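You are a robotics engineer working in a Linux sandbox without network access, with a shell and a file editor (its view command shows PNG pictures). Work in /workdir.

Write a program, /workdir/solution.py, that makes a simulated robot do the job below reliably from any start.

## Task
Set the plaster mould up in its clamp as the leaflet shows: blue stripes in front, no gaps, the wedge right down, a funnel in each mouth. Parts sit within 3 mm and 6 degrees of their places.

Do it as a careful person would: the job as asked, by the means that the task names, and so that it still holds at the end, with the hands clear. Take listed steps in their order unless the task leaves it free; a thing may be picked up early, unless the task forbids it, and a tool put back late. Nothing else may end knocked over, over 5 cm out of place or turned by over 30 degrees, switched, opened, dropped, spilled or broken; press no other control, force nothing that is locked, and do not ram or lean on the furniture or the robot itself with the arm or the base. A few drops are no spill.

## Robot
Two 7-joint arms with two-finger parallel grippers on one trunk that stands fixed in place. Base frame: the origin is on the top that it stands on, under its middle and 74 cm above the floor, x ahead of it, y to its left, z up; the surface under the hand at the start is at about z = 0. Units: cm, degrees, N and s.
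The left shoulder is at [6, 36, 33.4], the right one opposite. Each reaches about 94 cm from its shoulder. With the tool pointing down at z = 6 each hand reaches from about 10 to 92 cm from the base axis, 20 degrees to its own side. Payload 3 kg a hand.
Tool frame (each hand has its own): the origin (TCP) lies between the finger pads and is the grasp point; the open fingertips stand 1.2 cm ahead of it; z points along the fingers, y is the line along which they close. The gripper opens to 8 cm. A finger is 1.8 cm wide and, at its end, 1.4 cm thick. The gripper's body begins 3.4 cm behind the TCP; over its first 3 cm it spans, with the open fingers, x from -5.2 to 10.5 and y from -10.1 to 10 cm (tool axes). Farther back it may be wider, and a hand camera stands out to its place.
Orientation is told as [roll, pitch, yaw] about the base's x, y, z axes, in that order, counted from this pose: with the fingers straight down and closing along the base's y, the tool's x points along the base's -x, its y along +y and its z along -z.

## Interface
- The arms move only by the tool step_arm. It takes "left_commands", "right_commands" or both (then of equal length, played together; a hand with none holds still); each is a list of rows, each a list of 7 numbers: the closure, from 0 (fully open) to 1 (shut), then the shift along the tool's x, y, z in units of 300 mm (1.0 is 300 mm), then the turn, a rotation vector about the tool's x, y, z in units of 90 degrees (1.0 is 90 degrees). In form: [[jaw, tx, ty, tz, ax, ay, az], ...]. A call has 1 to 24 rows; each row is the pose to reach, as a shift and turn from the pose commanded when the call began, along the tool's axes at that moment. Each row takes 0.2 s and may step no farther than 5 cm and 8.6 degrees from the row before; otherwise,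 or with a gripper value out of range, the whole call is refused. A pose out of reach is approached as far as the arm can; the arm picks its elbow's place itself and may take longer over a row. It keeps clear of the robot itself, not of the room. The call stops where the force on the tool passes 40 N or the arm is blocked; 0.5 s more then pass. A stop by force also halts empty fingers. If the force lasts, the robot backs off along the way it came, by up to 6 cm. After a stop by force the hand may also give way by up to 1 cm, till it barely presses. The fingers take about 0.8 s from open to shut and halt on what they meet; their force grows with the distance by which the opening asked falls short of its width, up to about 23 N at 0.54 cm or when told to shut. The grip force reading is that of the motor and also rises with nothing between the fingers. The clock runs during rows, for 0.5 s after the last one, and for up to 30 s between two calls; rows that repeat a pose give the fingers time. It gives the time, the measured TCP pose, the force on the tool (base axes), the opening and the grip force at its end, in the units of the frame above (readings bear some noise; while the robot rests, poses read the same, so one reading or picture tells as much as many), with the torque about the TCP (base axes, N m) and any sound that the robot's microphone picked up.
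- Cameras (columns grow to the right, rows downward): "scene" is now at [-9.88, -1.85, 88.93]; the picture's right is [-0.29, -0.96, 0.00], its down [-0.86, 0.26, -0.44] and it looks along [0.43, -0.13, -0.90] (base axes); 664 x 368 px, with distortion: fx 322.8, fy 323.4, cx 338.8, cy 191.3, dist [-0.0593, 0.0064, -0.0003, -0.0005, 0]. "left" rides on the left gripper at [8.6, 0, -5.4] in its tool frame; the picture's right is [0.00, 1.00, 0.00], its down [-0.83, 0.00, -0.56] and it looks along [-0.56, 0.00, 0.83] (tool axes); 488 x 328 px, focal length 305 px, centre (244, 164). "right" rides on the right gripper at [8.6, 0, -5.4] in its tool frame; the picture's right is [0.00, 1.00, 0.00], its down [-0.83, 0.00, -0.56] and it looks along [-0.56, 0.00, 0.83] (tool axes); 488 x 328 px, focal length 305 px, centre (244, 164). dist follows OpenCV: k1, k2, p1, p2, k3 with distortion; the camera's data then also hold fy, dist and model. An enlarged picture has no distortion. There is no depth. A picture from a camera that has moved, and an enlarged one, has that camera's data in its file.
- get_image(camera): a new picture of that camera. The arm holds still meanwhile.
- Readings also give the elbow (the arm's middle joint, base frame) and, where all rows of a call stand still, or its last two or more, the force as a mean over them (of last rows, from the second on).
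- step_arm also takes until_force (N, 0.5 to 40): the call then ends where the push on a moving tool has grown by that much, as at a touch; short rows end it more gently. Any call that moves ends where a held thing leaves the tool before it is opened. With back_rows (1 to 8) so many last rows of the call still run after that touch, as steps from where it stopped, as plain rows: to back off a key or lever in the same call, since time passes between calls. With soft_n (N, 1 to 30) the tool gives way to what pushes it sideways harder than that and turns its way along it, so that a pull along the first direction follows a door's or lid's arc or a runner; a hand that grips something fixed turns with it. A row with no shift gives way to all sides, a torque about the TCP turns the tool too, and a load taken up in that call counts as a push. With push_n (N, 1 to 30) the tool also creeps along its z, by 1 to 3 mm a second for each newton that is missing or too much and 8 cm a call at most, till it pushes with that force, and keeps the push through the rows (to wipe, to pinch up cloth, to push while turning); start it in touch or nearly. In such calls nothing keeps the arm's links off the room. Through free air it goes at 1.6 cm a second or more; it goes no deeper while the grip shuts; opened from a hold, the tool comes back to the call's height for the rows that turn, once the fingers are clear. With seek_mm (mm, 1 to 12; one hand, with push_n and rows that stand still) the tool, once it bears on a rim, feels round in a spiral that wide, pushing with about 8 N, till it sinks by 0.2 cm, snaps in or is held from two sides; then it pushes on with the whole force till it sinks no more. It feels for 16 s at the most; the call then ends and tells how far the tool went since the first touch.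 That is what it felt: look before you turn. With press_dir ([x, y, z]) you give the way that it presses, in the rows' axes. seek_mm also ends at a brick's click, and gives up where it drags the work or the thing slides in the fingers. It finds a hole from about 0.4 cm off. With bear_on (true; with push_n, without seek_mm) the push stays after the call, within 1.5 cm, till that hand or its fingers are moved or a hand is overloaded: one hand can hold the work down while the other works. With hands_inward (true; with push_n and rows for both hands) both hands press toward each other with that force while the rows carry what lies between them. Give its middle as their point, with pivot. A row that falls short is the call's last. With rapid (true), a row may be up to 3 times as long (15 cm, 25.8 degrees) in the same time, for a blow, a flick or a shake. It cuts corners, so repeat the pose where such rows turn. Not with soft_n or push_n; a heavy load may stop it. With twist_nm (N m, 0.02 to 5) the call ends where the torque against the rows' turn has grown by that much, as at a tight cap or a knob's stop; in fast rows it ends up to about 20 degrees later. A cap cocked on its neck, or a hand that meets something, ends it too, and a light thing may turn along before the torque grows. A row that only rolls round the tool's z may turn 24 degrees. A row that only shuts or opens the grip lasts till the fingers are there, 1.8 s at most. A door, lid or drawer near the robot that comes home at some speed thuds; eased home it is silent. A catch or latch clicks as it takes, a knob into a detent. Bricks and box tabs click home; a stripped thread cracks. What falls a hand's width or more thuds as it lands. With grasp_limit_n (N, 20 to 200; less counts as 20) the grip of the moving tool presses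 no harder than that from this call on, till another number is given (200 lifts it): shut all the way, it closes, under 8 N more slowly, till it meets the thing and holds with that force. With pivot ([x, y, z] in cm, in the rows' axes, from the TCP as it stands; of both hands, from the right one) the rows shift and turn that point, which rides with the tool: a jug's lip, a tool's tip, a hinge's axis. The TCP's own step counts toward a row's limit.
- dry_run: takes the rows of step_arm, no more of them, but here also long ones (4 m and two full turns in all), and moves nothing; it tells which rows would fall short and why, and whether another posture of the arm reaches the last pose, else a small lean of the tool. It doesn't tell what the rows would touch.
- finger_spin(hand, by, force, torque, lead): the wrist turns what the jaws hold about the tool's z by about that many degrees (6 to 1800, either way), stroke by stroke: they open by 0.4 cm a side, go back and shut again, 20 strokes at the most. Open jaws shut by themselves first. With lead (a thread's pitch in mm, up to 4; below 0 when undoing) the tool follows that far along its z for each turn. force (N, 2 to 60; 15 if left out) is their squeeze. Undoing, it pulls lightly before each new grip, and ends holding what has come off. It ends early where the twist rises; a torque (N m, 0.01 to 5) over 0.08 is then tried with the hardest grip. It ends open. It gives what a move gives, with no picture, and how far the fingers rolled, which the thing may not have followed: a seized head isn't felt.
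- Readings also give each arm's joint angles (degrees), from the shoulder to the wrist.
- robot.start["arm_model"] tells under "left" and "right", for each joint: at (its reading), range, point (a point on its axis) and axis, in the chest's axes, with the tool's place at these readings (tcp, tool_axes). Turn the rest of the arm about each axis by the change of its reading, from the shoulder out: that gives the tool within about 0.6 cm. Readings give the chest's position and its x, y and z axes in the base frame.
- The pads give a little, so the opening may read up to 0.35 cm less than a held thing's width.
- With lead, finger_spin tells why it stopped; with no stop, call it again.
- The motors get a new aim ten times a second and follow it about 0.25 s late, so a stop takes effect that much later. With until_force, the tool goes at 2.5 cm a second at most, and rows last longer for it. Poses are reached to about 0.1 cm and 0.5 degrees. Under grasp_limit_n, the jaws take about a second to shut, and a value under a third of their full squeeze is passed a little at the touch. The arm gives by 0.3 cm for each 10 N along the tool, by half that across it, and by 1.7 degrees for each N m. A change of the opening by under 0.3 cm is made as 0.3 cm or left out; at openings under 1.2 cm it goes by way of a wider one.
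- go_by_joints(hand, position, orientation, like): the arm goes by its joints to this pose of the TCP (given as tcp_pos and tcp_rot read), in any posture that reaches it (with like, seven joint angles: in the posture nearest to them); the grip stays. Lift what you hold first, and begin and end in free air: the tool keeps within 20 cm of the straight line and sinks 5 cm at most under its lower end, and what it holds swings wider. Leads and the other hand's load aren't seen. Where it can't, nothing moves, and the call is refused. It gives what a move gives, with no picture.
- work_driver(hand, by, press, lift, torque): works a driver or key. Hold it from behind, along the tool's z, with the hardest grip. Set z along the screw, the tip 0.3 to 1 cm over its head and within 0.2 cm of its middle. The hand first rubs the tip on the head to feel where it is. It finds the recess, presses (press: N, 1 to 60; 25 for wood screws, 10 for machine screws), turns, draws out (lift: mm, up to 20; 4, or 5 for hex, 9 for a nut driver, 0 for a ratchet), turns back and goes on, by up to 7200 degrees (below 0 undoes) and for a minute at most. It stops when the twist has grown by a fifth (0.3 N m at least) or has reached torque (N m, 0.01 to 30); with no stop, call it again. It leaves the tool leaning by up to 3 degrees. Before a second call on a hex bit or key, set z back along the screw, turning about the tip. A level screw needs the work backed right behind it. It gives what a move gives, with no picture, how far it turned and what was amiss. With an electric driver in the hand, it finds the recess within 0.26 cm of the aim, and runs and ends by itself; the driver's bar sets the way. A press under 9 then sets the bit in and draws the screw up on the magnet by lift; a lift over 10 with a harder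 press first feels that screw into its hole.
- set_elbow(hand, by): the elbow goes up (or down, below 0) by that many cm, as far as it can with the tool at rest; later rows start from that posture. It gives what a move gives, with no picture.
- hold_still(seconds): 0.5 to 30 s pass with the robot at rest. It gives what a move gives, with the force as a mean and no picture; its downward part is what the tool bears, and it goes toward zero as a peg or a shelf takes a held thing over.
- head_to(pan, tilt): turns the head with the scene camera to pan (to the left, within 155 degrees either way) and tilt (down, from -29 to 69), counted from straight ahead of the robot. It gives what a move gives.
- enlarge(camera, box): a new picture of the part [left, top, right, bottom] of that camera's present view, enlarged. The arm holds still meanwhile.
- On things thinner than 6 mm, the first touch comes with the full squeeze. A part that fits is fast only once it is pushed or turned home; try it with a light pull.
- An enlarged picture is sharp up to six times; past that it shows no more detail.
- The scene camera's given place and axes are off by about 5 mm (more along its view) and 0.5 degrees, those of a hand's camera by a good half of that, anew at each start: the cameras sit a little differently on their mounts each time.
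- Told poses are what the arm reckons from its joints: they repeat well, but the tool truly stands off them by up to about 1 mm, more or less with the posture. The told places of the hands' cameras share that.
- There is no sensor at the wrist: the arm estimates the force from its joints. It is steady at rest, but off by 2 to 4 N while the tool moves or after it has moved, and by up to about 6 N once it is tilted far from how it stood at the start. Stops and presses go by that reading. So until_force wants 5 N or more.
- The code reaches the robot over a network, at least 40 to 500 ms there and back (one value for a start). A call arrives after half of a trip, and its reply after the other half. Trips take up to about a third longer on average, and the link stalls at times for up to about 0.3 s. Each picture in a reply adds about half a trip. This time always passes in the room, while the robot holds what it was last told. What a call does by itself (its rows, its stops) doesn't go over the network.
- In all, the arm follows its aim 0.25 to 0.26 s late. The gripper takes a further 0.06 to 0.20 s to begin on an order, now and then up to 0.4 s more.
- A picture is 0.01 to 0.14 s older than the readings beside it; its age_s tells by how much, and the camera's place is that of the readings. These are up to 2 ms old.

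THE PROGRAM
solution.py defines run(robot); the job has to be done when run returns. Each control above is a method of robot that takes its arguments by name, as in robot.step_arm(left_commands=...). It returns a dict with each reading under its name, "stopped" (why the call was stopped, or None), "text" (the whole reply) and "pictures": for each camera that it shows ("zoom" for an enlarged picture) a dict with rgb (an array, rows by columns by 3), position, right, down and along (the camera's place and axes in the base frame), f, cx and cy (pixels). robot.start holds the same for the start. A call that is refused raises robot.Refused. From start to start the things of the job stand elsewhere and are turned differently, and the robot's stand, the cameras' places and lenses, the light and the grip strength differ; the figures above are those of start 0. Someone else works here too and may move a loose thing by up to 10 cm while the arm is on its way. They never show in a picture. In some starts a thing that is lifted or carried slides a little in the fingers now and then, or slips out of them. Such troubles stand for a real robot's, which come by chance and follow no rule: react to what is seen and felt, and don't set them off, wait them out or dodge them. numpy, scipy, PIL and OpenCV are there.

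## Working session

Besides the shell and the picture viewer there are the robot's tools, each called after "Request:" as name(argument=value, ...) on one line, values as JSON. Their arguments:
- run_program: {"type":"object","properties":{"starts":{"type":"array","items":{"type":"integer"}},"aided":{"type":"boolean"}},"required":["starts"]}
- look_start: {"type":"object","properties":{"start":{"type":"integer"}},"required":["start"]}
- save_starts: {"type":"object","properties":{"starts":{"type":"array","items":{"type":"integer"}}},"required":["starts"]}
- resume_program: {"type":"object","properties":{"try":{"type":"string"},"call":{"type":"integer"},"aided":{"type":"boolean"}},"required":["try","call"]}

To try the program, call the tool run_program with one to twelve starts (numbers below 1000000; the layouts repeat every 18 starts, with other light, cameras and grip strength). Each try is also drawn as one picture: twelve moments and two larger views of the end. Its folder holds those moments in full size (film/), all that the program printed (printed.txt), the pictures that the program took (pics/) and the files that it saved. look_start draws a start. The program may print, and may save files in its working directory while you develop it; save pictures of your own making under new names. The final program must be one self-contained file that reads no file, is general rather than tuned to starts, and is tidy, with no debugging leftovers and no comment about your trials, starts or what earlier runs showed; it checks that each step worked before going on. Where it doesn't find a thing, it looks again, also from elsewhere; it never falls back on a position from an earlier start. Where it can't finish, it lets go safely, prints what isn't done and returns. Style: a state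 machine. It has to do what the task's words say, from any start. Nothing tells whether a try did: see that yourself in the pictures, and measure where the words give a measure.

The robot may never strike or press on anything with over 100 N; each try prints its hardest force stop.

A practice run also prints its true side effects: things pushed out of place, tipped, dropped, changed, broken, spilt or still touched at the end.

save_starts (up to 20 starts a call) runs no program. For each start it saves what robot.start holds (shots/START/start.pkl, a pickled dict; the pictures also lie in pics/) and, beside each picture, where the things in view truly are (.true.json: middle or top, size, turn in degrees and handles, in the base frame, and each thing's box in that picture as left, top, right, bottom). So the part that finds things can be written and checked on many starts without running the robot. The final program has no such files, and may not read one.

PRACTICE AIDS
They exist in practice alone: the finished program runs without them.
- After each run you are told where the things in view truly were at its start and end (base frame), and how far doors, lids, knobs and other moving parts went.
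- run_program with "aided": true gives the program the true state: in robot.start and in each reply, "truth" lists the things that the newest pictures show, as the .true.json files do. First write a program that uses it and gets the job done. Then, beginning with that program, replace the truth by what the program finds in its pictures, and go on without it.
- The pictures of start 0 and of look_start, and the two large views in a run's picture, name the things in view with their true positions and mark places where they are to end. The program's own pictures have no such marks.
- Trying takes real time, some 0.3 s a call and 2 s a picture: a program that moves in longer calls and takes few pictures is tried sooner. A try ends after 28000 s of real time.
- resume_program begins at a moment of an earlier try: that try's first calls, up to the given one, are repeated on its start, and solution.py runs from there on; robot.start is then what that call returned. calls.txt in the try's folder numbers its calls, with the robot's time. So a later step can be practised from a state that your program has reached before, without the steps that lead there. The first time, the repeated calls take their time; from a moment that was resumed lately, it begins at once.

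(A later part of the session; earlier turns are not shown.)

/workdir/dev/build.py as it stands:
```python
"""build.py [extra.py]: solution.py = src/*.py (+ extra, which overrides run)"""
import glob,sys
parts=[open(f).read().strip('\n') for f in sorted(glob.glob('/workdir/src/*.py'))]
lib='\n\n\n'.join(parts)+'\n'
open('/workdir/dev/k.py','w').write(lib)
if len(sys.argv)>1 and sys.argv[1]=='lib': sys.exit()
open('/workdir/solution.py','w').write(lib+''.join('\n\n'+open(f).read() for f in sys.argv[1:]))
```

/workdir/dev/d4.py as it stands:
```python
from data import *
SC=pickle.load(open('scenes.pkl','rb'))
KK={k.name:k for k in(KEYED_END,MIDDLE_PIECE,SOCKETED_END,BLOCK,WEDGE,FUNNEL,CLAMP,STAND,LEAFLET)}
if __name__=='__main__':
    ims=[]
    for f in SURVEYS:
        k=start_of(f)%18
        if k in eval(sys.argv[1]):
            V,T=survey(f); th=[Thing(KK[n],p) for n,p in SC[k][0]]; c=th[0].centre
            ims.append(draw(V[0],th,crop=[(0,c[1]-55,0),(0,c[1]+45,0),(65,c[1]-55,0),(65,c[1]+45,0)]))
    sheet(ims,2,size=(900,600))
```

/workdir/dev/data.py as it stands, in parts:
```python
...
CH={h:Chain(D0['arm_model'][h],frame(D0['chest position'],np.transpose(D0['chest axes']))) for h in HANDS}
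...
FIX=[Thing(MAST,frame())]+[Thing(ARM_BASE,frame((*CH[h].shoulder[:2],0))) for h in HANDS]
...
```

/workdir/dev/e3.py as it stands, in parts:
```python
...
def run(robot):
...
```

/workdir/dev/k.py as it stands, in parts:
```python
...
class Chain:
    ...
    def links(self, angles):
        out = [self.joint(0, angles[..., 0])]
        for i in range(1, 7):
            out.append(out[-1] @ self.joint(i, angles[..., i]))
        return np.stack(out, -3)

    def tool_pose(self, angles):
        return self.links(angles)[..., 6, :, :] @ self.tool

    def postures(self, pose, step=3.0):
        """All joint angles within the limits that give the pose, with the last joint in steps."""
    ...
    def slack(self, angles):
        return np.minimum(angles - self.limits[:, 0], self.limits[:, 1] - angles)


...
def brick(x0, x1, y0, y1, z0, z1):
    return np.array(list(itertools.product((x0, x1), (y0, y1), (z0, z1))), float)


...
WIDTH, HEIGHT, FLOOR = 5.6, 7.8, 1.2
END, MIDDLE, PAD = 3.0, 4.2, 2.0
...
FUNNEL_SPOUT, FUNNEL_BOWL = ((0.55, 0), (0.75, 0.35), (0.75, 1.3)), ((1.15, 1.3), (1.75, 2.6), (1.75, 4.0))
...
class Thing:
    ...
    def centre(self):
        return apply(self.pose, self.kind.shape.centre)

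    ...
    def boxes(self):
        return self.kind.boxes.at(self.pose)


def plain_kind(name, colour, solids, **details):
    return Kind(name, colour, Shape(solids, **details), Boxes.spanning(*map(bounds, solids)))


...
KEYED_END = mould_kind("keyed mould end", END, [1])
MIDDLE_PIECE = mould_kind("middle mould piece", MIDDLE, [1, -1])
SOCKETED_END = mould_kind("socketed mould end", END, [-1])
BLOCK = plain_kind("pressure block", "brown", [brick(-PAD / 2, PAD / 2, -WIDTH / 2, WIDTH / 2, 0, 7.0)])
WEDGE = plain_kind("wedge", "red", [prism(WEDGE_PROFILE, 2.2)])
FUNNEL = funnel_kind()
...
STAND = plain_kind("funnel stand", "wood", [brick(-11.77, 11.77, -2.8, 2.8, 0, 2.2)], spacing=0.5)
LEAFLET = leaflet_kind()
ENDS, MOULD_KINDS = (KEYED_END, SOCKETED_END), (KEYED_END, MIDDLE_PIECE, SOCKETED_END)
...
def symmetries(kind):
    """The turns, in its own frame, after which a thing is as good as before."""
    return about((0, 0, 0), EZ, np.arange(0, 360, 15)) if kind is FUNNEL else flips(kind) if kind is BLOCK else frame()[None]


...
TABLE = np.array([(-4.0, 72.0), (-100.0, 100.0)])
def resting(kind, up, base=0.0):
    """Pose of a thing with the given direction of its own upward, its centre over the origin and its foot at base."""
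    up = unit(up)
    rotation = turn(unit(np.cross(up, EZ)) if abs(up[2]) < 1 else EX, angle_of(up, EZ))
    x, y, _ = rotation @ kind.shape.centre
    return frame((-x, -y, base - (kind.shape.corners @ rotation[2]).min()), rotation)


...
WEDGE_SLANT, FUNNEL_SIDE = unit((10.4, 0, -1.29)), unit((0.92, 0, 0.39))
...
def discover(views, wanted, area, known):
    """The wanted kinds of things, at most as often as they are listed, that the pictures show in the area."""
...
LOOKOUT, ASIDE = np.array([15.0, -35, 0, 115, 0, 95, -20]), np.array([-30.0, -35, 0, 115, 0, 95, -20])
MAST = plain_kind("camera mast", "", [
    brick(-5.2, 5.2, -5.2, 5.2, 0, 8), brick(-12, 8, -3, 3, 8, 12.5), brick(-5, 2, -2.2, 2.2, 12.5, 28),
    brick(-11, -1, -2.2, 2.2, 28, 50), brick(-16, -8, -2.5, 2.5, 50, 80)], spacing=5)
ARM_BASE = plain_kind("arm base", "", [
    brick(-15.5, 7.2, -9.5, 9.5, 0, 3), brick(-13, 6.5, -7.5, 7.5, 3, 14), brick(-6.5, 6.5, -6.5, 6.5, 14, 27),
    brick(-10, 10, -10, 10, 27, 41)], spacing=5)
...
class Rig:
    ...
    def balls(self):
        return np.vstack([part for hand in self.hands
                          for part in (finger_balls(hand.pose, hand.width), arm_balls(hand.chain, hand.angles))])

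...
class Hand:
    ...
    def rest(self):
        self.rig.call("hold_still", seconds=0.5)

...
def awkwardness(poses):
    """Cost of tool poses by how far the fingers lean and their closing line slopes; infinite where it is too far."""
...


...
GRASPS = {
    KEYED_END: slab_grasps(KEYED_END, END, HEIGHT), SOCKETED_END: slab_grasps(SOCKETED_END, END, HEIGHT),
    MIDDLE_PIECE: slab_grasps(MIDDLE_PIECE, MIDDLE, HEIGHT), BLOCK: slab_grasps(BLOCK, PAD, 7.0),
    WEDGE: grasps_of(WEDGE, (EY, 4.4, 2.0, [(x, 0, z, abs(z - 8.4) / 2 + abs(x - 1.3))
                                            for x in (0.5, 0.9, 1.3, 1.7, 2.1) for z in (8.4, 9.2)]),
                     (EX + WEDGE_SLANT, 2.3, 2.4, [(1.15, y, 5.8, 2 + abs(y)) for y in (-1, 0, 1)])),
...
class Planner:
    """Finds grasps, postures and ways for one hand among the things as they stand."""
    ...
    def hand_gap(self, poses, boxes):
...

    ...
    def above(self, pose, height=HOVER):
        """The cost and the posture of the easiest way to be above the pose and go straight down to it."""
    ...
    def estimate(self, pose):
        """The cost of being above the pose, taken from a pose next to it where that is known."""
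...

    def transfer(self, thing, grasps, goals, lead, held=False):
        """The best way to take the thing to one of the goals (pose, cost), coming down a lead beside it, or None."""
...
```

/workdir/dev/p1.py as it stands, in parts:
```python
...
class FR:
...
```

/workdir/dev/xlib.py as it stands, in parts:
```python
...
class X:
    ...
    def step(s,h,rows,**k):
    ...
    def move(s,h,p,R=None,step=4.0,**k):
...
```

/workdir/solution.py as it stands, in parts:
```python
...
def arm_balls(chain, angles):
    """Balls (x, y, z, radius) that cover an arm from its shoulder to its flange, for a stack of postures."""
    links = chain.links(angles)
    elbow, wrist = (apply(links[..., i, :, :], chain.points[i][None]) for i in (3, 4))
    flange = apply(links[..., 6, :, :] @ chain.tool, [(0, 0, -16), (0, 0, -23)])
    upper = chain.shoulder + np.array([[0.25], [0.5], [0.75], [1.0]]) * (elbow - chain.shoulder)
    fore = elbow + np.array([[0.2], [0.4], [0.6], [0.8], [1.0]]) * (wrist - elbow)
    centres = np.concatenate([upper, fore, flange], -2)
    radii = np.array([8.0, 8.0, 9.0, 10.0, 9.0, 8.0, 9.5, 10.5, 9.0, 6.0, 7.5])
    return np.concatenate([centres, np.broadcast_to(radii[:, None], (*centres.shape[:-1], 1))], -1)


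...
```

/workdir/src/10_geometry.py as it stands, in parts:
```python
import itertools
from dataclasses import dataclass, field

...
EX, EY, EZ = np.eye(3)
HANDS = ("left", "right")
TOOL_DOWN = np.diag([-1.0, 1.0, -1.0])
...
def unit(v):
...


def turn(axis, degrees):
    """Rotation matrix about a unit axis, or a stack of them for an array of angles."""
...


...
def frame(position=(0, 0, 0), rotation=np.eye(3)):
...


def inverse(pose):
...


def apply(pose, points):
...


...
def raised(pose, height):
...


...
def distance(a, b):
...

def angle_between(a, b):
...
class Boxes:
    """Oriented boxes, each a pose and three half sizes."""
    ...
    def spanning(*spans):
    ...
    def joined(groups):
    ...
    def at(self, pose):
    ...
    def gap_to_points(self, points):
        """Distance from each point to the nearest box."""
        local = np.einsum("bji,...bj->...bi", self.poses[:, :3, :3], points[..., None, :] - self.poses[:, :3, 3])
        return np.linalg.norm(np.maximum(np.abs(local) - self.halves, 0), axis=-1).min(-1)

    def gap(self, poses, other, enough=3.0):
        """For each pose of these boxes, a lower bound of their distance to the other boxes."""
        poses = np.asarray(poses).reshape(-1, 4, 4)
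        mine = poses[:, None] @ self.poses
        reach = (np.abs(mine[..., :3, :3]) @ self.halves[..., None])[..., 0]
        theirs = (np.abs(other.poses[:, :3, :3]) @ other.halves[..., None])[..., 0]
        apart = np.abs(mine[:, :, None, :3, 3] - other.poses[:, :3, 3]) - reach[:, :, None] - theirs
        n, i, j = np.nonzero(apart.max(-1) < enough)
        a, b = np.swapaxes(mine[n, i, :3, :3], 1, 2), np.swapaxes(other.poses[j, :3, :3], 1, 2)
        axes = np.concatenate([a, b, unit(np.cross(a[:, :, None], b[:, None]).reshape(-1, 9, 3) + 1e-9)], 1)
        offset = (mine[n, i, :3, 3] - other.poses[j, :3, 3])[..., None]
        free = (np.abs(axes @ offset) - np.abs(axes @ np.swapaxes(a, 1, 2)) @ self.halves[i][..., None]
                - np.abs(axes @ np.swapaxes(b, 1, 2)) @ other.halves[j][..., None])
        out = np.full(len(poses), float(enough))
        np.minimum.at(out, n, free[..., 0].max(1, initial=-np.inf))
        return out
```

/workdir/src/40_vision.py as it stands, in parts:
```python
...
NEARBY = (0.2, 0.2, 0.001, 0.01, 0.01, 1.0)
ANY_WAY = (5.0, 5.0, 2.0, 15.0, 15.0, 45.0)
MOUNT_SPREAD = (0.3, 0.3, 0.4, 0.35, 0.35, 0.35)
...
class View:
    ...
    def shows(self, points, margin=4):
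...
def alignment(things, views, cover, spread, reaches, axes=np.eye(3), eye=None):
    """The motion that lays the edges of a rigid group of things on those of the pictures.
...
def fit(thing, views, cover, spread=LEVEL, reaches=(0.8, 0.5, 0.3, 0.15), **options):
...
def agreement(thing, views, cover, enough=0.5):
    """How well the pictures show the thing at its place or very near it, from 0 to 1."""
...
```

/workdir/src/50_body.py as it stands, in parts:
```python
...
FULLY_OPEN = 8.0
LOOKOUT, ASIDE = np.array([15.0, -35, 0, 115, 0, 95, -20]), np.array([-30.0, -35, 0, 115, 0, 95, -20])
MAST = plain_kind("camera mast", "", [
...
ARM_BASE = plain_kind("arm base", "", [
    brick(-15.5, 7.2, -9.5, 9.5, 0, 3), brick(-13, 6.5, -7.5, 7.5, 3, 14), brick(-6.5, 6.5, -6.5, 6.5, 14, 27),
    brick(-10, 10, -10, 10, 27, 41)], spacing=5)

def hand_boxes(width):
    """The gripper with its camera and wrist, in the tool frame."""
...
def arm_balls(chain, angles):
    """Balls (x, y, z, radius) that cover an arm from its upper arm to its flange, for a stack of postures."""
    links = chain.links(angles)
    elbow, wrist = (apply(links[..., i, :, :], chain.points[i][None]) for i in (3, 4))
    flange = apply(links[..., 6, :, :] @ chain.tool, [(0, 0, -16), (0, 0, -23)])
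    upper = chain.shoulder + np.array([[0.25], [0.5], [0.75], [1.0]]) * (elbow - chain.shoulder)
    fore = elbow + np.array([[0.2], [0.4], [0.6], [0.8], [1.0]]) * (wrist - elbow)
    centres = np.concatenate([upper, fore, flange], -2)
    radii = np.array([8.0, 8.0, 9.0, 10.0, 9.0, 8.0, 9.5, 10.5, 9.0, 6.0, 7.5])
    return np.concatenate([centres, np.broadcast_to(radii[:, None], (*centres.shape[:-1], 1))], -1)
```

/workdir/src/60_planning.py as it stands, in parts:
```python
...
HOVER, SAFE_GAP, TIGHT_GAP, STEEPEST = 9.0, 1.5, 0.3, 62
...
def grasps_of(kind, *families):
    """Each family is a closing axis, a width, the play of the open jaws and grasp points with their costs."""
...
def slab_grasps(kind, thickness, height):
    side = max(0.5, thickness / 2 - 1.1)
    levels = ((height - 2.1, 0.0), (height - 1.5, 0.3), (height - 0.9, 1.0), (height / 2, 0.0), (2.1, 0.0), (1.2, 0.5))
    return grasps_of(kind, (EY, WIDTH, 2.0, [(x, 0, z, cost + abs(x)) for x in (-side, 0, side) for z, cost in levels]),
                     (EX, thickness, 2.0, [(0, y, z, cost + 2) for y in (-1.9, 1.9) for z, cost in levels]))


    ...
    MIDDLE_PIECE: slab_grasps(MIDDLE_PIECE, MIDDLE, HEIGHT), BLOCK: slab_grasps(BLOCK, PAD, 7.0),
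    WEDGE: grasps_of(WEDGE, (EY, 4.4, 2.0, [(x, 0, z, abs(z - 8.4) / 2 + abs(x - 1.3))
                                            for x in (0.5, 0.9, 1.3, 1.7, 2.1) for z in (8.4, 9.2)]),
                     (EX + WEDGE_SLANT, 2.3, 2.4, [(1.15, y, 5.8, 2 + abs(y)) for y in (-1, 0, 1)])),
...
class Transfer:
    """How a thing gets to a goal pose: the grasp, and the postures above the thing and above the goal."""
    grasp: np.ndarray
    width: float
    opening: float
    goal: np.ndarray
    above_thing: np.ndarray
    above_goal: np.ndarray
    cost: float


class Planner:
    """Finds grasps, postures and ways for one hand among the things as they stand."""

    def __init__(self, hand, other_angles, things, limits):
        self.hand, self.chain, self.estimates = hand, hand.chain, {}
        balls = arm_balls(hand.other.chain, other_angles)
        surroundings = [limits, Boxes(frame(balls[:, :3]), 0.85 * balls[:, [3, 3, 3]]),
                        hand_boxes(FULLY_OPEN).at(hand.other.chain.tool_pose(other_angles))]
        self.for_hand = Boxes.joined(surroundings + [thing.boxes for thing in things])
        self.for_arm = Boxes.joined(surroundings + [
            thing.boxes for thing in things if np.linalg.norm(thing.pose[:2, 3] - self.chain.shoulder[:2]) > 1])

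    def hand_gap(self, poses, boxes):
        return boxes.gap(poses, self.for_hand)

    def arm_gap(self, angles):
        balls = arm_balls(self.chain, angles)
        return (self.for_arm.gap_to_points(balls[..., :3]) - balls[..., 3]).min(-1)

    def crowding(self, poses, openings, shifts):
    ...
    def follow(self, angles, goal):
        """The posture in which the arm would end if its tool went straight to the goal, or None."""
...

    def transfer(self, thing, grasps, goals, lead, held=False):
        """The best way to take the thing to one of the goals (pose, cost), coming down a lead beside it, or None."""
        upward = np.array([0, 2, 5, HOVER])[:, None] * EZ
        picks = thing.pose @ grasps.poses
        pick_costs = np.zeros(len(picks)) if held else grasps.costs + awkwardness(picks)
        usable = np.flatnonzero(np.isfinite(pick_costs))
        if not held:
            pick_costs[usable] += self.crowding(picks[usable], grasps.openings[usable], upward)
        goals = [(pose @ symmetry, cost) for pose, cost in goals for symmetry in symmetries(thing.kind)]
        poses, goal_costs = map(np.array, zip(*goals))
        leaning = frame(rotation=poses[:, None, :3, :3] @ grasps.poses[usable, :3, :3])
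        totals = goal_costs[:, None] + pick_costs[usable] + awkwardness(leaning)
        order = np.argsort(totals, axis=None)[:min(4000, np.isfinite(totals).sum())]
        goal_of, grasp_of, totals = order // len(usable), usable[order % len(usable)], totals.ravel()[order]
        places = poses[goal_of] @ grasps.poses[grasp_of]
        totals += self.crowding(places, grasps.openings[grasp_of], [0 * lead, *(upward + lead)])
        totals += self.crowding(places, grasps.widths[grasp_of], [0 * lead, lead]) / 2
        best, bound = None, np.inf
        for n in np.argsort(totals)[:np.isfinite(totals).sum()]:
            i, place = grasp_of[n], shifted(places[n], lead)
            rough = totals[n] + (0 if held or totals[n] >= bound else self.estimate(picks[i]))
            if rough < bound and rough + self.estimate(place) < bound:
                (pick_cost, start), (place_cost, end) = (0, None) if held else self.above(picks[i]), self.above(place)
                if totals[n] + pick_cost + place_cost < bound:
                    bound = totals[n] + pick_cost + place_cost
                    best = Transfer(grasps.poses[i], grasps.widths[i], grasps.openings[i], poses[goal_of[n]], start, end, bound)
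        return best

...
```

```bash
cd /workdir/dev && cat > p2.py <<'E'
from p1 import *
rig=FR(); lim=Boxes.spanning((-5,73,-150,150,-5,0))
h=rig.hands[1]
P=Planner(h,ASIDE,FIX,lim)
for p in [(21,-44,6),(11,-52,6),(27,-35,6)]:
    r=unit(np.r_[np.array(p[:2])-h.chain.shoulder[:2],0])
    for z in(6,10,15):
        T=frame((*p[:2],z),TOOL_DOWN); Q=h.chain.postures(T); s=h.chain.slack(Q).min(1)
        print(p,z,len(Q),Q[np.argmax(s)].round() if len(Q) else '',s.max().round() if len(Q) else '')
    print('  lean',[ (a,round(P.above(frame(p,turn(np.cross(EZ,r),a)@TOOL_DOWN))[0],1)) for a in range(-30,61,10)])
E
python3 p2.py
```

```text
(21, -44, 6) 6 56 [ 138.   -7. -155.  166.  155.   -8. -172.] 8.0
(21, -44, 6) 10 64 [  48.   -7.  -65.  167.  156.  -17. -175.] 7.0
(21, -44, 6) 15 26 [  18.  -18.  -36.  167.  159.  -29. -178.] 4.0
  lean [(-30, inf), (-20, inf), (-10, inf), (0, inf), (10, inf), (20, inf), (30, np.float64(4.8)), (40, np.float64(1.5)), (50, np.float64(0.3)), (60, np.float64(0.2))]
(11, -52, 6) 6 64 [ 121.   -7.  154.  167. -155.   -7.   71.] 7.0
(11, -52, 6) 10 44 [-146.   -8.   63.  168. -156.  -17.   74.] 6.0
(11, -52, 6) 15 20 [-118.  -18.   35.  168. -158.  -29.   77.] 4.0
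  lean [(-30, inf), (-20, inf), (-10, inf), (0, inf), (10, inf), (20, inf), (30, np.float64(4.9)), (40, np.float64(1.6)), (50, inf), (60, np.float64(0.4))]
(27, -35, 6) 6 75 [ -17.   12.   31.  160.  149.  -11. -136.] 14.0
(27, -35, 6) 10 56 [ 111.  -10.  -98.  161.  150.  -20. -139.] 13.0
(27, -35, 6) 15 24 [  63.  -12.  -52.  160.  160.  -29. -151.] 4.0
  lean [(-30, inf), (-20, inf), (-10, np.float64(7.2)), (0, inf), (10, inf), (20, np.float64(5.1)), (30, np.float64(1.5)), (40, np.float64(0.3)), (50, np.float64(0.2)), (60, np.float64(0.2))]
```

```bash
cd /workdir && cat > src/65_bench.py <<'E'
# ---------------------------------------------------------------- the leaflet's steps and what stands on the table

@dataclass(eq=False)
class Step:
    """A part's place in the clamp, how far to the right of it the part comes down, and heights to let it go at with costs."""
    kind: Kind
    place: np.ndarray
    lead: float = 0.8
    drops: tuple = ((0.0, 0.0),)


MOULD = 2 * END + 3 * MIDDLE
STEPS = [
    Step(KEYED_END, frame((END / 2, 0, FLOOR))),
    *(Step(MIDDLE_PIECE, frame((END + (i + 0.5) * MIDDLE, 0, FLOOR))) for i in range(3)),
    Step(SOCKETED_END, frame((MOULD - END / 2, 0, FLOOR))),
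    Step(BLOCK, frame((MOULD + PAD / 2, 0, FLOOR))),
    Step(WEDGE, frame((MOULD + PAD, 0, FLOOR)), lead=0.3, drops=((1.2, 0.0), (2.5, 0.5), (4.0, 1.0))),
    *(Step(FUNNEL, frame((END + i * MIDDLE, 0, FLOOR + HEIGHT - FUNNEL_SPOUT[-1][1])), lead=0.0) for i in range(4)),
]
# The ways up in which a part may be put aside to be taken anew, with their costs.
RESTS = {**{kind: ((EZ, 0), (EX, 12), (-EX, 12)) for kind in MOULD_KINDS}, BLOCK: ((EZ, 0), (EX, 12)),
         WEDGE: ((-WEDGE_SLANT, 0), (EX, 0)), FUNNEL: ((FUNNEL_SIDE, 0), ((1, 0, -0.25), 12))}
CLUTTER = Thing(plain_kind("unknown things", "", [brick(-5, 75, -150, 150, 0, 11.5)], spacing=50), frame())


def family(kind):
    """The two mould ends cannot be told apart from afar."""
    return KEYED_END if kind in ENDS else kind


class Bench:
    """What is known to stand on the table."""

    def __init__(self, rig):
        self.body = [Thing(MAST, frame()), *(Thing(ARM_BASE, frame((*hand.chain.shoulder[:2], 0))) for hand in rig.hands)]
        self.clamp, self.props, self.loose, self.done, self.surveyed = None, [], [], [], False

    def placed(self, step):
        return Thing(step.kind, self.clamp.pose @ step.place)

    def assembly(self):
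        return [self.clamp, *map(self.placed, self.done)] if self.clamp else []

    def things(self, but=None):
        return [thing for thing in self.body + self.assembly() + self.props + self.loose if thing is not but]

    def steps_left(self):
        return [step for step in STEPS if step not in self.done]

    def missing(self):
        needed = Counter(family(step.kind) for step in self.steps_left())
        return list((needed - Counter(family(thing.kind) for thing in self.loose)).elements())

    def area(self):
        return np.array([TABLE[0], self.clamp.centre[1] + np.array([-55, 55])])

    def planner(self, hand, but=None, other_angles=ASIDE):
        """A planner that keeps off the table, the wall, the neighbouring workplaces and all things but one."""
        limits = [(-5, 150, -150, 150, -5, 0)]
        if self.clamp:
            x, y, _ = self.clamp.centre
            limits += [(x + 33, 150, -150, 150, 0, 150), (-5, 150, y + 60, 200, 0, 20), (-5, 150, -200, y - 60, 0, 20)]
        return Planner(hand, other_angles, self.things(but) + [CLUTTER] * (not self.surveyed), Boxes.spanning(*limits))

    def take_stock(self, views):
        """Forget what the pictures no longer show, and find in them what is missing."""
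        for things in (self.props, self.loose):
            things[:] = [thing for thing in things if agreement(thing, views, self.things(but=thing)) > 0.5]
        for things, kinds in ((self.props, [LEAFLET]), (self.loose, self.missing()), (self.props, [STAND])):
            wanted = [kind for kind in kinds if all(prop.kind is not kind for prop in self.props)]
            things += discover(views, wanted, self.area(), self.things())

    def refine(self, views, but):
        """Correct the places of the things that close pictures show well."""
        for thing in self.props + self.loose:
            cover = self.things(but=thing)
            if thing is not but and thing.kind is not LEAFLET and any(view.shows(thing.centre) for view in views):
                better = fit(thing, views, cover)
                if agreement(better, views, cover, enough=1.0) > 0.7:
                    thing.pose = better.pose

    def align_assembly(self, views, cover=()):
        """Correct the clamp's place, with all that is in it, to how the pictures show it."""
        cover = [*self.body, *self.props, *self.loose, *cover]
        self.clamp.pose = alignment(self.assembly(), views, cover, NUDGED, (0.4, 0.25, 0.15), self.clamp.pose[:3, :3]) @ self.clamp.pose

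    def free_rests(self, thing, hand, count=5):
        """Poses, with costs, in which the hand could put the thing aside on the table."""
        x, y, _ = self.clamp.centre
        spots = np.stack(np.meshgrid(np.arange(12, x + 8, 2), np.arange(y - 32, y + 33, 2), [0.0]), -1).reshape(-1, 3)
        room = Boxes.joined(other.boxes for other in self.things(but=thing)).gap_to_points(spots + EZ)
        reach = np.linalg.norm(spots[:, :2] - hand.chain.shoulder[:2], axis=1)
        costs = np.maximum(0, 12 - room) / 2 + np.maximum(0, np.abs(reach - 52) - 14) / 3
        chosen = []
        for i in np.argsort(costs):
            if room[i] > thing.kind.shape.radius + 0.5 and all(np.linalg.norm(spots[i] - spots[j]) > 8 for j in chosen):
                chosen.append(i)
        return [(frame(spots[i], turn(EZ, yaw)) @ resting(thing.kind, up), costs[i] + cost)
                for i in chosen[:count] for yaw in range(0, 360, 45) for up, cost in RESTS[thing.kind]]

    def to_place(self, hand, thing, step, grasps=None):
        """A transfer of the thing into the clamp, or None; given grasps tell that the hand holds it already."""
        goals = [(raised(self.placed(step).pose, height), cost) for height, cost in step.drops]
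        return self.planner(hand, but=thing).transfer(
            thing, grasps or GRASPS[thing.kind], goals, step.lead * self.clamp.pose[:3, 0], held=bool(grasps))

    def to_rest(self, hand, thing, step, grasps=None):
        """A transfer that puts the thing aside, if possible so that it can go into the clamp from there, or None."""
        planner, rests, plans = self.planner(hand, but=thing), self.free_rests(thing, hand), []
        while rests and len(plans) < 5:
            plan = planner.transfer(thing, grasps or GRASPS[thing.kind], rests, np.zeros(3), held=bool(grasps))
            if plan is None:
                break
            now, thing.pose = thing.pose, plan.goal
            onward = min(getattr(self.to_place(either, thing, step), "cost", 30) for either in (hand, hand.other))
            thing.pose = now
            plans.append((plan.cost + onward, plan))
            if onward < 10:
                break
            rests = [rest for rest in rests if distance(rest[0], plan.goal) > 10 or angle_between(rest[0], plan.goal) > 60]
        return min(plans, key=lambda pair: pair[0])[1] if plans else None
E
python3 - <<'E'
p='src/10_geometry.py'; s=open(p).read()
s=s.replace("from dataclasses","from collections import Counter\nfrom dataclasses")
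s=s.replace('''        mine = poses[:, None] @ self.poses
''','''        mine = poses[:, None] @ self.poses
''')
open(p,'w').write(s)
p='src/40_vision.py'; s=open(p).read()
s=s.replace("ANY_WAY = (","NUDGED = (0.2, 0.2, 0.1, 0.1, 0.1, 0.3)\nANY_WAY = (")
open(p,'w').write(s)
E
cat > dev/p1.py <<'E'
from data import *
from d4 import SC,KK
class FH:
    def __init__(s,rig,side): s.rig,s.side,s.chain,s.angles=rig,side,CH[side],ASIDE
    @property
    def pose(s): return s.chain.tool_pose(s.angles)
    @property
    def other(s): return next(h for h in s.rig.hands if h is not s)
class FR:
    def __init__(s): s.hands=[FH(s,h) for h in HANDS]
def bench(k):
    th=[Thing(KK[n],p) for n,p in SC[k][0]]; rig=FR(); B=Bench(rig); B.clamp=th[0]; B.surveyed=True
    B.props=[t for t in th if t.kind in(LEAFLET,STAND)]
    B.loose=[x for x in map(truth_thing,SC[k][1]) if x and x.kind not in(LEAFLET,STAND)]+[t for t in th if t.kind is FUNNEL and t.pose[2,2]<.9]
    return rig,B
def lean(T): return np.degrees(np.arccos(-T[2,2].clip(-1,1)))
def one(k):
    rig,B=bench(k); line=f'{k:2d} '; t0=time.time()
    for st in STEPS:
        c=sorted([t for t in B.loose if t.kind is st.kind],key=lambda t:t.pose[2,2])
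        t=c[0]
        for n in range(3):
            res,h=min([(B.to_place(h,t,st),h) for h in rig.hands],key=lambda r:r[0].cost if r[0] else 1e9)
            if res:
                if res.cost>5 or n: line+=f'{st.kind.name[:2]}{h.side[0].upper()}{res.cost:.1f}/{lean(t.pose@res.grasp):.0f} '
                break
            res,h=min([(B.to_rest(h,t,st),h) for h in rig.hands],key=lambda r:r[0].cost if r[0] else 1e9)
            if not res: line+=f'{st.kind.name[:2]}--NONE{t.centre.round().astype(int)} '; break
            line+=f'[{h.side[0].upper()}{res.cost:.1f}/{lean(t.pose@res.grasp):.0f} {t.centre[:2].round().astype(int)}->{res.goal[:2,3].round().astype(int)}]'; t.pose=res.goal
        B.loose.remove(t); B.done.append(st)
    return line+f'{time.time()-t0:.0f}s'
if __name__=='__main__':
    from multiprocessing import Pool
    with Pool(2) as p:
        for r in p.imap(one,eval(sys.argv[1]) if len(sys.argv)>1 else sorted(SC)): print(r,flush=True)
E
python3 dev/build.py lib && cd dev && OMP_NUM_THREADS=1 python3 - <<'E'
from p1 import *
import cProfile,pstats
cProfile.run('print(one(6))','/tmp/prof'); pstats.Stats('/tmp/prof').sort_stats('cumtime').print_stats(14)
E
```

```text
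 6 [R5.9/25 [ 24 -46]->[36 21]]prR4.3/0 [L4.1/7 [ 27 -24]->[50 22]]weR9.1/28 86s
Mon Dec 28 01:51:35 2026    /tmp/prof

         9653678 function calls (9653664 primitive calls) in 85.778 seconds

   Ordered by: cumulative time
   List reduced from 242 to 14 due to restriction <14>

   ncalls  tottime  percall  cumtime  percall filename:lineno(function)
        1    0.000    0.000   85.778   85.778 {built-in method builtins.exec}
        1    0.000    0.000   85.778   85.778 <string>:1(<module>)
        1    0.001    0.001   85.778   85.778 /workdir/dev/p1.py:17(one)
       36    0.147    0.004   85.472    2.374 /workdir/dev/k.py:1034(transfer)
       32    0.005    0.000   71.376    2.230 /workdir/dev/k.py:1216(to_place)
      108    0.071    0.001   57.615    0.533 /workdir/dev/k.py:988(crowding)
      580    0.221    0.000   57.345    0.099 /workdir/dev/k.py:981(hand_gap)
      580   28.955    0.050   57.124    0.098 /workdir/dev/k.py:119(gap)
     1045    0.129    0.000   27.020    0.026 /workdir/dev/k.py:1015(above)
    12242    0.131    0.000   22.953    0.002 /workdir/dev/k.py:1027(estimate)
    67217   21.721    0.000   21.721    0.000 {method 'reduce' of 'numpy.ufunc' objects}
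        4    0.003    0.001   19.409    4.852 /workdir/dev/k.py:1222(to_rest)
     4652    0.025    0.000   18.813    0.004 {method 'max' of 'numpy.ndarray' objects}
```

```bash
cd /workdir && python3 - <<'E'
p='src/10_geometry.py'; s=open(p).read()
i=s.index("    def gap(self")
s=s[:i]+'''    def gap(self, poses, other, enough=2.1):
        """For each pose of these boxes, a lower bound of their distance to the other boxes."""
        mine = np.reshape(poses, (-1, 1, 4, 4)) @ self.poses
        centres, reach = mine[..., :3, 3], (np.abs(mine[..., :3, :3]) @ self.halves[..., None])[..., 0] + enough
        middles, theirs = other.poses[:, :3, 3], (np.abs(other.poses[:, :3, :3]) @ other.halves[..., None])[..., 0]
        near = np.flatnonzero(((middles + theirs > (centres - reach).min((0, 1), initial=np.inf))
                               & (middles - theirs < (centres + reach).max((0, 1), initial=-np.inf))).all(1))
        n, i, j = np.nonzero(np.logical_and.reduce([
            np.abs(centres[..., k, None] - middles[near, k]) < reach[..., k, None] + theirs[near, k] for k in range(3)]))
        j = near[j]
        a, b = np.swapaxes(mine[n, i, :3, :3], 1, 2), np.swapaxes(other.poses[j, :3, :3], 1, 2)
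        axes = np.concatenate([a, b, unit(np.cross(a[:, :, None], b[:, None]).reshape(-1, 9, 3) + 1e-9)], 1)
        spans = np.concatenate([a * self.halves[i, :, None], b * other.halves[j, :, None]], 1)
        free = np.abs(axes @ (centres[n, i] - middles[j])[..., None]) - np.abs(axes @ np.swapaxes(spans, 1, 2)) @ np.ones((6, 1))
        out = np.full(len(mine), float(enough))
        np.minimum.at(out, n, free[..., 0].max(1, initial=-np.inf))
        return out
'''
open(p,'w').write(s)
E
python3 dev/build.py lib && cd dev && OMP_NUM_THREADS=1 timeout 575 python3 p1.py
```

```text
 0 [R6.9/40 [ 21 -44]->[46 14]]miL1.1/5 [R0.6/5 [ 49 -29]->[46 14]][L0.5/0 [46 14]->[46 14]][L0.5/0 [46 14]->[46 14]]72s
 1 [L4.5/7 [ 25 -24]->[  7 -14]]weL9.1/48 34s
 2 miL7.4/30 [R0.6/0 [ 45 -32]->[ 44 -28]][R0.6/0 [ 44 -28]->[ 44 -28]][R0.6/0 [ 44 -28]->[ 44 -28]][R0.7/5 [46 20]->[ 46 -28]][R0.6/0 [ 46 -28]->[ 46 -28]][R0.6/0 [ 46 -28]->[ 46 -28]][R3.5/5 [45 -2]->[ 44 -24]][R0.6/0 [ 44 -24]->[ 44 -24]][R0.6/0 [ 44 -24]->[ 44 -24]]138s
 3 [R0.6/5 [50 -6]->[ 44 -43]][R0.6/0 [ 44 -43]->[ 44 -43]][R0.6/0 [ 44 -43]->[ 44 -43]]70s
 4 miR6.0/40 [R5.9/40 [ 11 -52]->[ 12 -78]]miR1.4/0 weR10.0/53 fuR12.1/30 fuR8.4/20 28s
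 5 prL5.7/5 weL10.1/28 fuL9.7/40 24s
 6 [R5.9/25 [ 24 -46]->[36 21]]prR4.3/0 [L4.1/7 [ 27 -24]->[50 22]]weR9.1/28 43s
 7 miL6.6/25 prL7.3/10 34s
 8 prL5.1/10 we--NONE[ 26 -20   3] fuR5.1/15 22s
 9 [L4.8/5 [ 27 -35]->[ 12 -17]][L3.2/15 [ 12 -17]->[ 12 -17]][L2.1/0 [ 12 -17]->[ 12 -17]]fuL5.3/15 75s
11 [L4.5/0 [ 17 -18]->[ 26 -26]][L2.5/25 [ 26 -26]->[ 26 -26]]prL4.3/0 53s
13 keL5.8/10 miR8.9/40 we--NONE[ 33 -28   1] fuL7.0/30 24s
14 miL12.9/30 [R2.7/0 [14  1]->[36 22]]soR3.5/5 pr--NONE[ 22 -27   4] 34s
16 [L5.4/17 [ 21 -24]->[49 22]]weR8.3/28 fuR6.6/32 34s
```

```bash
cd /workdir && sed -i 's/(height - 0.9, 1.0), (height \/ 2, 0.0), (2.1, 0.0), (1.2, 0.5))/(height - 0.9, 1.0), (height - 0.2, 2.5),\n              (height \/ 2, 0.0), (2.1, 0.0), (1.2, 0.5))/' src/60_planning.py && python3 dev/build.py lib && cd dev && (OMP_NUM_THREADS=1 timeout 575 python3 p1.py "[0,2,3,9,11,14]"; python3 d4.py "[8,13,14,2]")
```

```text
 0 [R6.9/40 [ 21 -44]->[46 14]]miL1.1/5 prL7.2/0 27s
 2 miL7.4/30 [R0.6/0 [ 45 -32]->[ 44 -28]][R0.6/0 [ 44 -28]->[ 44 -28]][R0.6/0 [ 44 -28]->[ 44 -28]][R0.7/5 [46 20]->[ 46 -28]][R0.6/0 [ 46 -28]->[ 46 -28]][R0.6/0 [ 46 -28]->[ 46 -28]][R3.5/5 [45 -2]->[ 44 -24]][R0.6/0 [ 44 -24]->[ 44 -24]][R0.6/0 [ 44 -24]->[ 44 -24]]145s
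 3 prL7.7/0 29s
 9 [L4.8/5 [ 27 -35]->[ 12 -17]][L3.2/15 [ 12 -17]->[ 12 -17]]prL6.6/0 fuL5.3/15 43s
11 [L4.5/0 [ 17 -18]->[ 26 -26]][L2.5/25 [ 26 -26]->[ 26 -26]]prL4.3/0 51s
14 miL9.9/25 [R2.7/0 [14  1]->[36 22]]soR3.5/5 pr--NONE[ 22 -27   4] 36s
```

View /workdir/v/a.png

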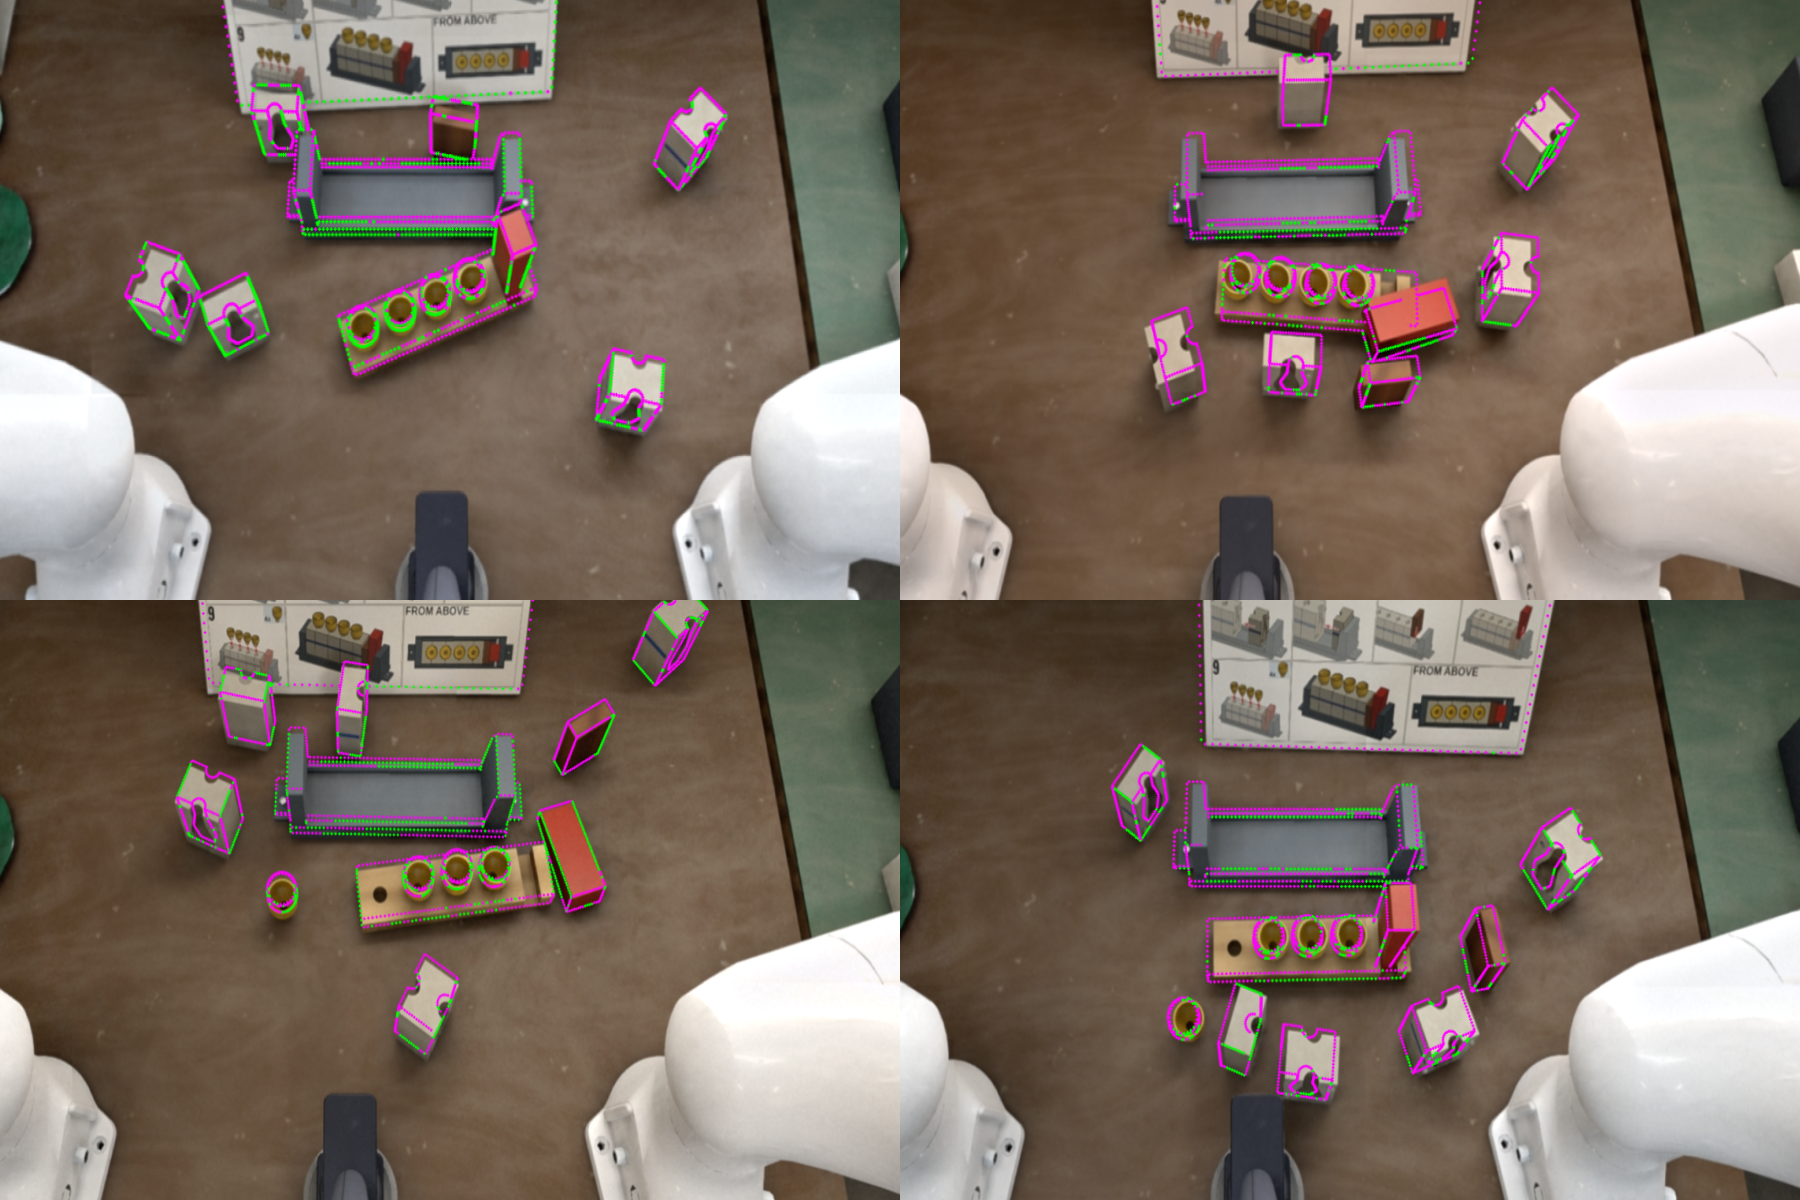

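```bash
cd /workdir && python3 - <<'E'
p='src/50_body.py'; s=open(p).read()
s=s.replace('''brick(-6.5, 6.5, -6.5, 6.5, 14, 27),
    brick(-10, 10, -10, 10, 27, 41)], spacing=5)''','''brick(-6.5, 6.5, -6.5, 6.5, 14, 30)], spacing=5)''')
s=s.replace("from its upper arm to its flange","from its shoulder to its flange")
s=s.replace('''    upper = chain.shoulder''','''    shoulder = apply(links[..., 0, :, :], chain.shoulder + np.array([[-6], [0], [6]]) * chain.axes[1])
    upper = chain.shoulder''')
s=s.replace("np.concatenate([upper, fore, flange], -2)","np.concatenate([shoulder, upper, fore, flange], -2)").replace("np.array([8.0, 8.0, 9.0,","np.array([7.5, 7.5, 7.5, 8.0, 8.0, 9.0,")
s=s.replace("np.array([-30.0, -35, 0, 115, 0, 95, -20])","np.array([-10.0, -35, 0, 115, 0, 95, -20])")
open(p,'w').write(s)
p='src/60_planning.py'; s=open(p).read()
s=s.replace('''        balls = arm_balls(hand.other.chain, other_angles)
        surroundings = [limits, Boxes(frame(balls[:, :3]), 0.85 * balls[:, [3, 3, 3]]),
                        hand_boxes(FULLY_OPEN).at(hand.other.chain.tool_pose(other_angles))]
''','''        self.other_arm = arm_balls(hand.other.chain, other_angles)
        surroundings = [limits, hand_boxes(FULLY_OPEN).at(hand.other.chain.tool_pose(other_angles))]
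''')
s=s.replace('''        return boxes.gap(poses, self.for_hand)
''','''        to_other_arm = boxes.gap_to_points(apply(inverse(poses), self.other_arm[:, :3])) - self.other_arm[:, 3]
        return np.minimum(boxes.gap(poses, self.for_hand), to_other_arm.min(-1))
''')
s=s.replace('''        return (self.for_arm.gap_to_points(balls[..., :3]) - balls[..., 3]).min(-1)
''','''        to_other_arm = np.linalg.norm(balls[..., None, :3] - self.other_arm[:, :3], axis=-1) - self.other_arm[:, 3]
        return (np.minimum(self.for_arm.gap_to_points(balls[..., :3]), to_other_arm.min(-1)) - balls[..., 3]).min(-1)
''')
s=s.replace('''    WEDGE: grasps_of(WEDGE, (EY, 4.4, 2.0, [(x, 0, z, abs(z - 8.4) / 2 + abs(x - 1.3))
                                            for x in (0.5, 0.9, 1.3, 1.7, 2.1) for z in (8.4, 9.2)]),''','''    WEDGE: grasps_of(WEDGE, (EY, 4.4, 1.6, [((1.56 + z / 8) * (0.5 + share), 0, z, abs(z - 8.4) / 3 + 2 * abs(share))
                                            for share in (-0.4, -0.2, 0, 0.2, 0.4) for z in (2.5, 4.5, 6.5, 8.4, 9.4)]),''')
open(p,'w').write(s)
p='src/10_geometry.py'; s=open(p).read()
s=s.replace('''        local = np.einsum("bji,...bj->...bi", self.poses[:, :3, :3], points[..., None, :] - self.poses[:, :3, 3])
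        return np.linalg.norm(np.maximum(np.abs(local) - self.halves, 0), axis=-1).min(-1)
''','''        outside = np.maximum(np.abs(apply(inverse(self.poses), points.reshape(-1, 3))) - self.halves[:, None], 0)
        return np.sqrt((outside ** 2 @ np.ones(3)).min(0)).reshape(points.shape[:-1])
''')
open(p,'w').write(s)
p='src/65_bench.py'; s=open(p).read()
s=s.replace("- 14) / 3\n","- 14) / 3 + np.maximum(0, 22 - spots[:, 0]) / 3\n")
i=s.index("    def to_place(")
s=s[:i]+'''    def to_place(self, hand, thing, step, held=None):
        """A transfer of the thing into the clamp, or None; held is the grasp if the hand has the thing already."""
        goals = [(raised(self.placed(step).pose, height), cost) for height, cost in step.drops]
        return self.planner(hand, but=thing).transfer(thing, goals, step.lead * self.clamp.pose[:3, 0], held)

    def to_rest(self, hand, thing, held=None):
        """Transfers that put the thing aside in different ways, the easiest first."""
        planner, rests = self.planner(hand, but=thing), self.free_rests(thing, hand)
        while rests and (plan := planner.transfer(thing, rests, np.zeros(3), held)):
            yield plan
            rests = [(pose, cost) for pose, cost in rests if distance(pose, plan.goal) > 7 or all(
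                angle_between(pose @ symmetry, plan.goal) > 60 for symmetry in symmetries(thing.kind))]

    def plan(self, hands, things, step):
        """The next transfer for the step: one of the things into the clamp, or else a part aside so that this can follow."""
        def direct():
            return cheapest(self.to_place(hand, thing, step) for thing in things for hand in hands)

        def helps(move):
            now, move.thing.pose = move.thing.pose, move.goal
            helpful = direct() is not None
            move.thing.pose = now
            return helpful

        def hinders(other):
            self.loose.remove(other)
            freed = direct() or not asides and any(next(self.to_rest(hand, thing), None) for thing in things for hand in hands)
            self.loose.append(other)
            return freed

        def moves(thing):
            return sorted((move for hand in hands for move in itertools.islice(self.to_rest(hand, thing), 4)), key=lambda m: m.cost)

        if found := direct():
            return found
        asides = [move for thing in things for move in moves(thing)]
        if found := next(filter(helps, asides), None):
            return found
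        sites = np.array([thing.centre for thing in (*things, self.placed(step))])
        for other in [other for other in self.loose if other not in things and other.boxes.gap_to_points(sites).min() < 13]:
            if hinders(other) and (clearings := [move for move in moves(other) if distance(move.goal, other.pose) > 8]):
                return next(filter(helps, clearings), clearings[0])
        return cheapest(asides)
'''
open(p,'w').write(s)
p='src/60_planning.py'; s=open(p).read()
s=s.replace('''    """How a thing gets to a goal pose: the grasp, and the postures above the thing and above the goal."""
''','''    """How a hand takes a thing to a goal pose: the grasp, and the postures above the thing and above the goal."""
    hand: Hand
    thing: Thing
''')
s=s.replace('''class Planner:''','''def cheapest(transfers, good_enough=2.5):
    best = None
    for transfer in filter(None, transfers):
        best = transfer if best is None or transfer.cost < best.cost else best
        if best.cost < good_enough:
            break
    return best


class Planner:''')
s=s.replace('''    def transfer(self, thing, grasps, goals, lead, held=False):
        """The best way to take the thing to one of the goals (pose, cost), coming down a lead beside it, or None."""
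        upward = np.array([0, 2, 5, HOVER])[:, None] * EZ
''','''    def transfer(self, thing, goals, lead, held=None):
        """The best way to take the thing to one of the goals (pose, cost), coming down a lead beside it, or None."""
        grasps, upward = held or GRASPS[thing.kind], np.array([0, 2, 5, HOVER])[:, None] * EZ
''')
s=s.replace("best = Transfer(grasps.poses[i], grasps.widths[i], grasps.openings[i], poses[goal_of[n]], start, end, bound)","best = Transfer(self.hand, thing, grasps.poses[i], grasps.widths[i], grasps.openings[i],\n                                    poses[goal_of[n]], start, end, bound)")
open(p,'w').write(s)
p='dev/p1.py'; s=open(p).read()
i=s.index("        c=sorted("); j=s.index("    return line+")
s=s[:i]+'''        for n in range(4):
            c=[t for t in B.loose if t.kind is st.kind]; ly=[t for t in c if t.pose[2,2]<.9]
            res=B.plan(rig.hands,ly or c,st)
            if not res: line+=f'{st.kind.name[:2]}--NONE{c[0].centre.round().astype(int)} '; t=c[0]; break
            t=res.thing; h=res.hand
            if distance(res.goal,B.placed(st).pose)<7.1 and t.kind is st.kind:
                if res.cost>5 or n: line+=f'{st.kind.name[:2]}{h.side[0].upper()}{res.cost:.1f}/{lean(t.pose@res.grasp):.0f} '
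                break
            line+=f'[{t.kind.name[:2]}{h.side[0].upper()}{res.cost:.1f}/{lean(t.pose@res.grasp):.0f} {t.centre[:2].round().astype(int)}->{res.goal[:2,3].round().astype(int)}]'; t.pose=res.goal
        B.loose.remove(t if t.kind is st.kind else c[0]); B.done.append(st)
'''+s[j:]
open(p,'w').write(s)
E
python3 dev/build.py lib && cd dev && OMP_NUM_THREADS=1 timeout 575 python3 p1.py
```

```text
 0 [miR6.8/40 [ 21 -44]->[ 42 -50]]miR1.3/0 prL7.1/0 35s
 1 [weL3.2/2 [ 25 -24]->[40 22]]weL7.1/53 38s
 2 [prL3.3/10 [45 -2]->[ 32 -24]]miL3.7/15 [weR7.3/55 [31 -8]->[21 26]]prL4.2/0 weR7.3/28 69s
 3 prL7.6/0 22s
 4 miR6.0/40 miR12.4/30 weR9.3/53 fuR9.4/10 fuR9.9/15 43s
 5 prL5.7/5 weL9.3/28 fuL9.6/40 16s
 6 [prR3.8/30 [ 24 -46]->[28 25]]prR4.3/0 [weL2.6/7 [ 27 -24]->[50 22]]weR8.3/28 33s
 7 prL7.1/10 15s
 8 weL11.8/33 24s
 9 [prL4.3/5 [ 27 -35]->[34 17]]prL7.0/0 fuL5.2/15 27s
11 [prL4.4/0 [ 17 -18]->[ 26 -26]]prL4.3/0 24s
13 keL5.7/10 miL11.0/40 we--NONE[ 33 -28   1] 21s
14 [soR2.6/0 [14  1]->[36 22]]soR3.3/5 [weR7.3/60 [ 24 -16]->[40 26]][prL3.9/0 [ 22 -27]->[ 24 -28]]prL4.4/5 weR7.3/28 61s
16 [weL2.6/7 [ 21 -24]->[50 22]]weR8.3/28 fuR6.5/32 33s
```

```bash
cd /workdir/dev && cat > p2.py <<'E'
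from p1 import *
rig,B=bench(13); B.done=STEPS[:6]; B.loose=[t for t in B.loose if t.kind in(WEDGE,FUNNEL)]
w=[t for t in B.loose if t.kind is WEDGE][0]; I=inverse(w.pose)
print([x for x in SC[13][1] if 'wedge' in x['name'] or 'stand' in x['name']])
for t in B.props[1:]+[B.clamp]: print(t.kind.name, apply(I@t.pose,t.kind.shape.corners[:8:2])[:,1:].round(1).tolist())
G=GRASPS[WEDGE]; picks=w.pose@G.poses; aw=awkwardness(picks)
for h in rig.hands:
    P=B.planner(h,but=w)
    for z in(2.5,4.5,6.5,8.4,9.4):
        m=np.flatnonzero((abs(G.poses[:,2,3]-z)<.01)&np.isfinite(aw)); g=P.hand_gap(picks[m],hand_boxes(6.0)); ok=m[g>.3]
        print(h.side,z,g.max().round(2),len(ok),min([P.estimate(picks[i]) for i in ok],default=None))
E
python3 p2.py
```

```text
[{'name': 'red wedge', 'centre': [33.1, -27.5, 0.8], 'size': [2.9, 4.4, 10.4], 'yaw': -164.0, 'tilt': 83, 'foot_top_z': [-1.3, 2.9]}]
funnel stand [[-2.9, 3.4], [-3.8, 8.9], [-26.1, -0.5], [-27.0, 5.0]]
clamp [[-32.9, -7.2], [-30.6, -14.8], [-6.8, 0.7], [-4.4, -6.9]]
left 2.5 -0.04 0 None
left 4.5 -1.41 0 None
left 6.5 -1.14 0 None
left 8.4 -0.83 0 None
left 9.4 -0.53 0 None
right 2.5 -0.04 0 None
right 4.5 -1.41 0 None
right 6.5 -1.14 0 None
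right 8.4 -0.83 0 None
right 9.4 -0.53 0 None
```

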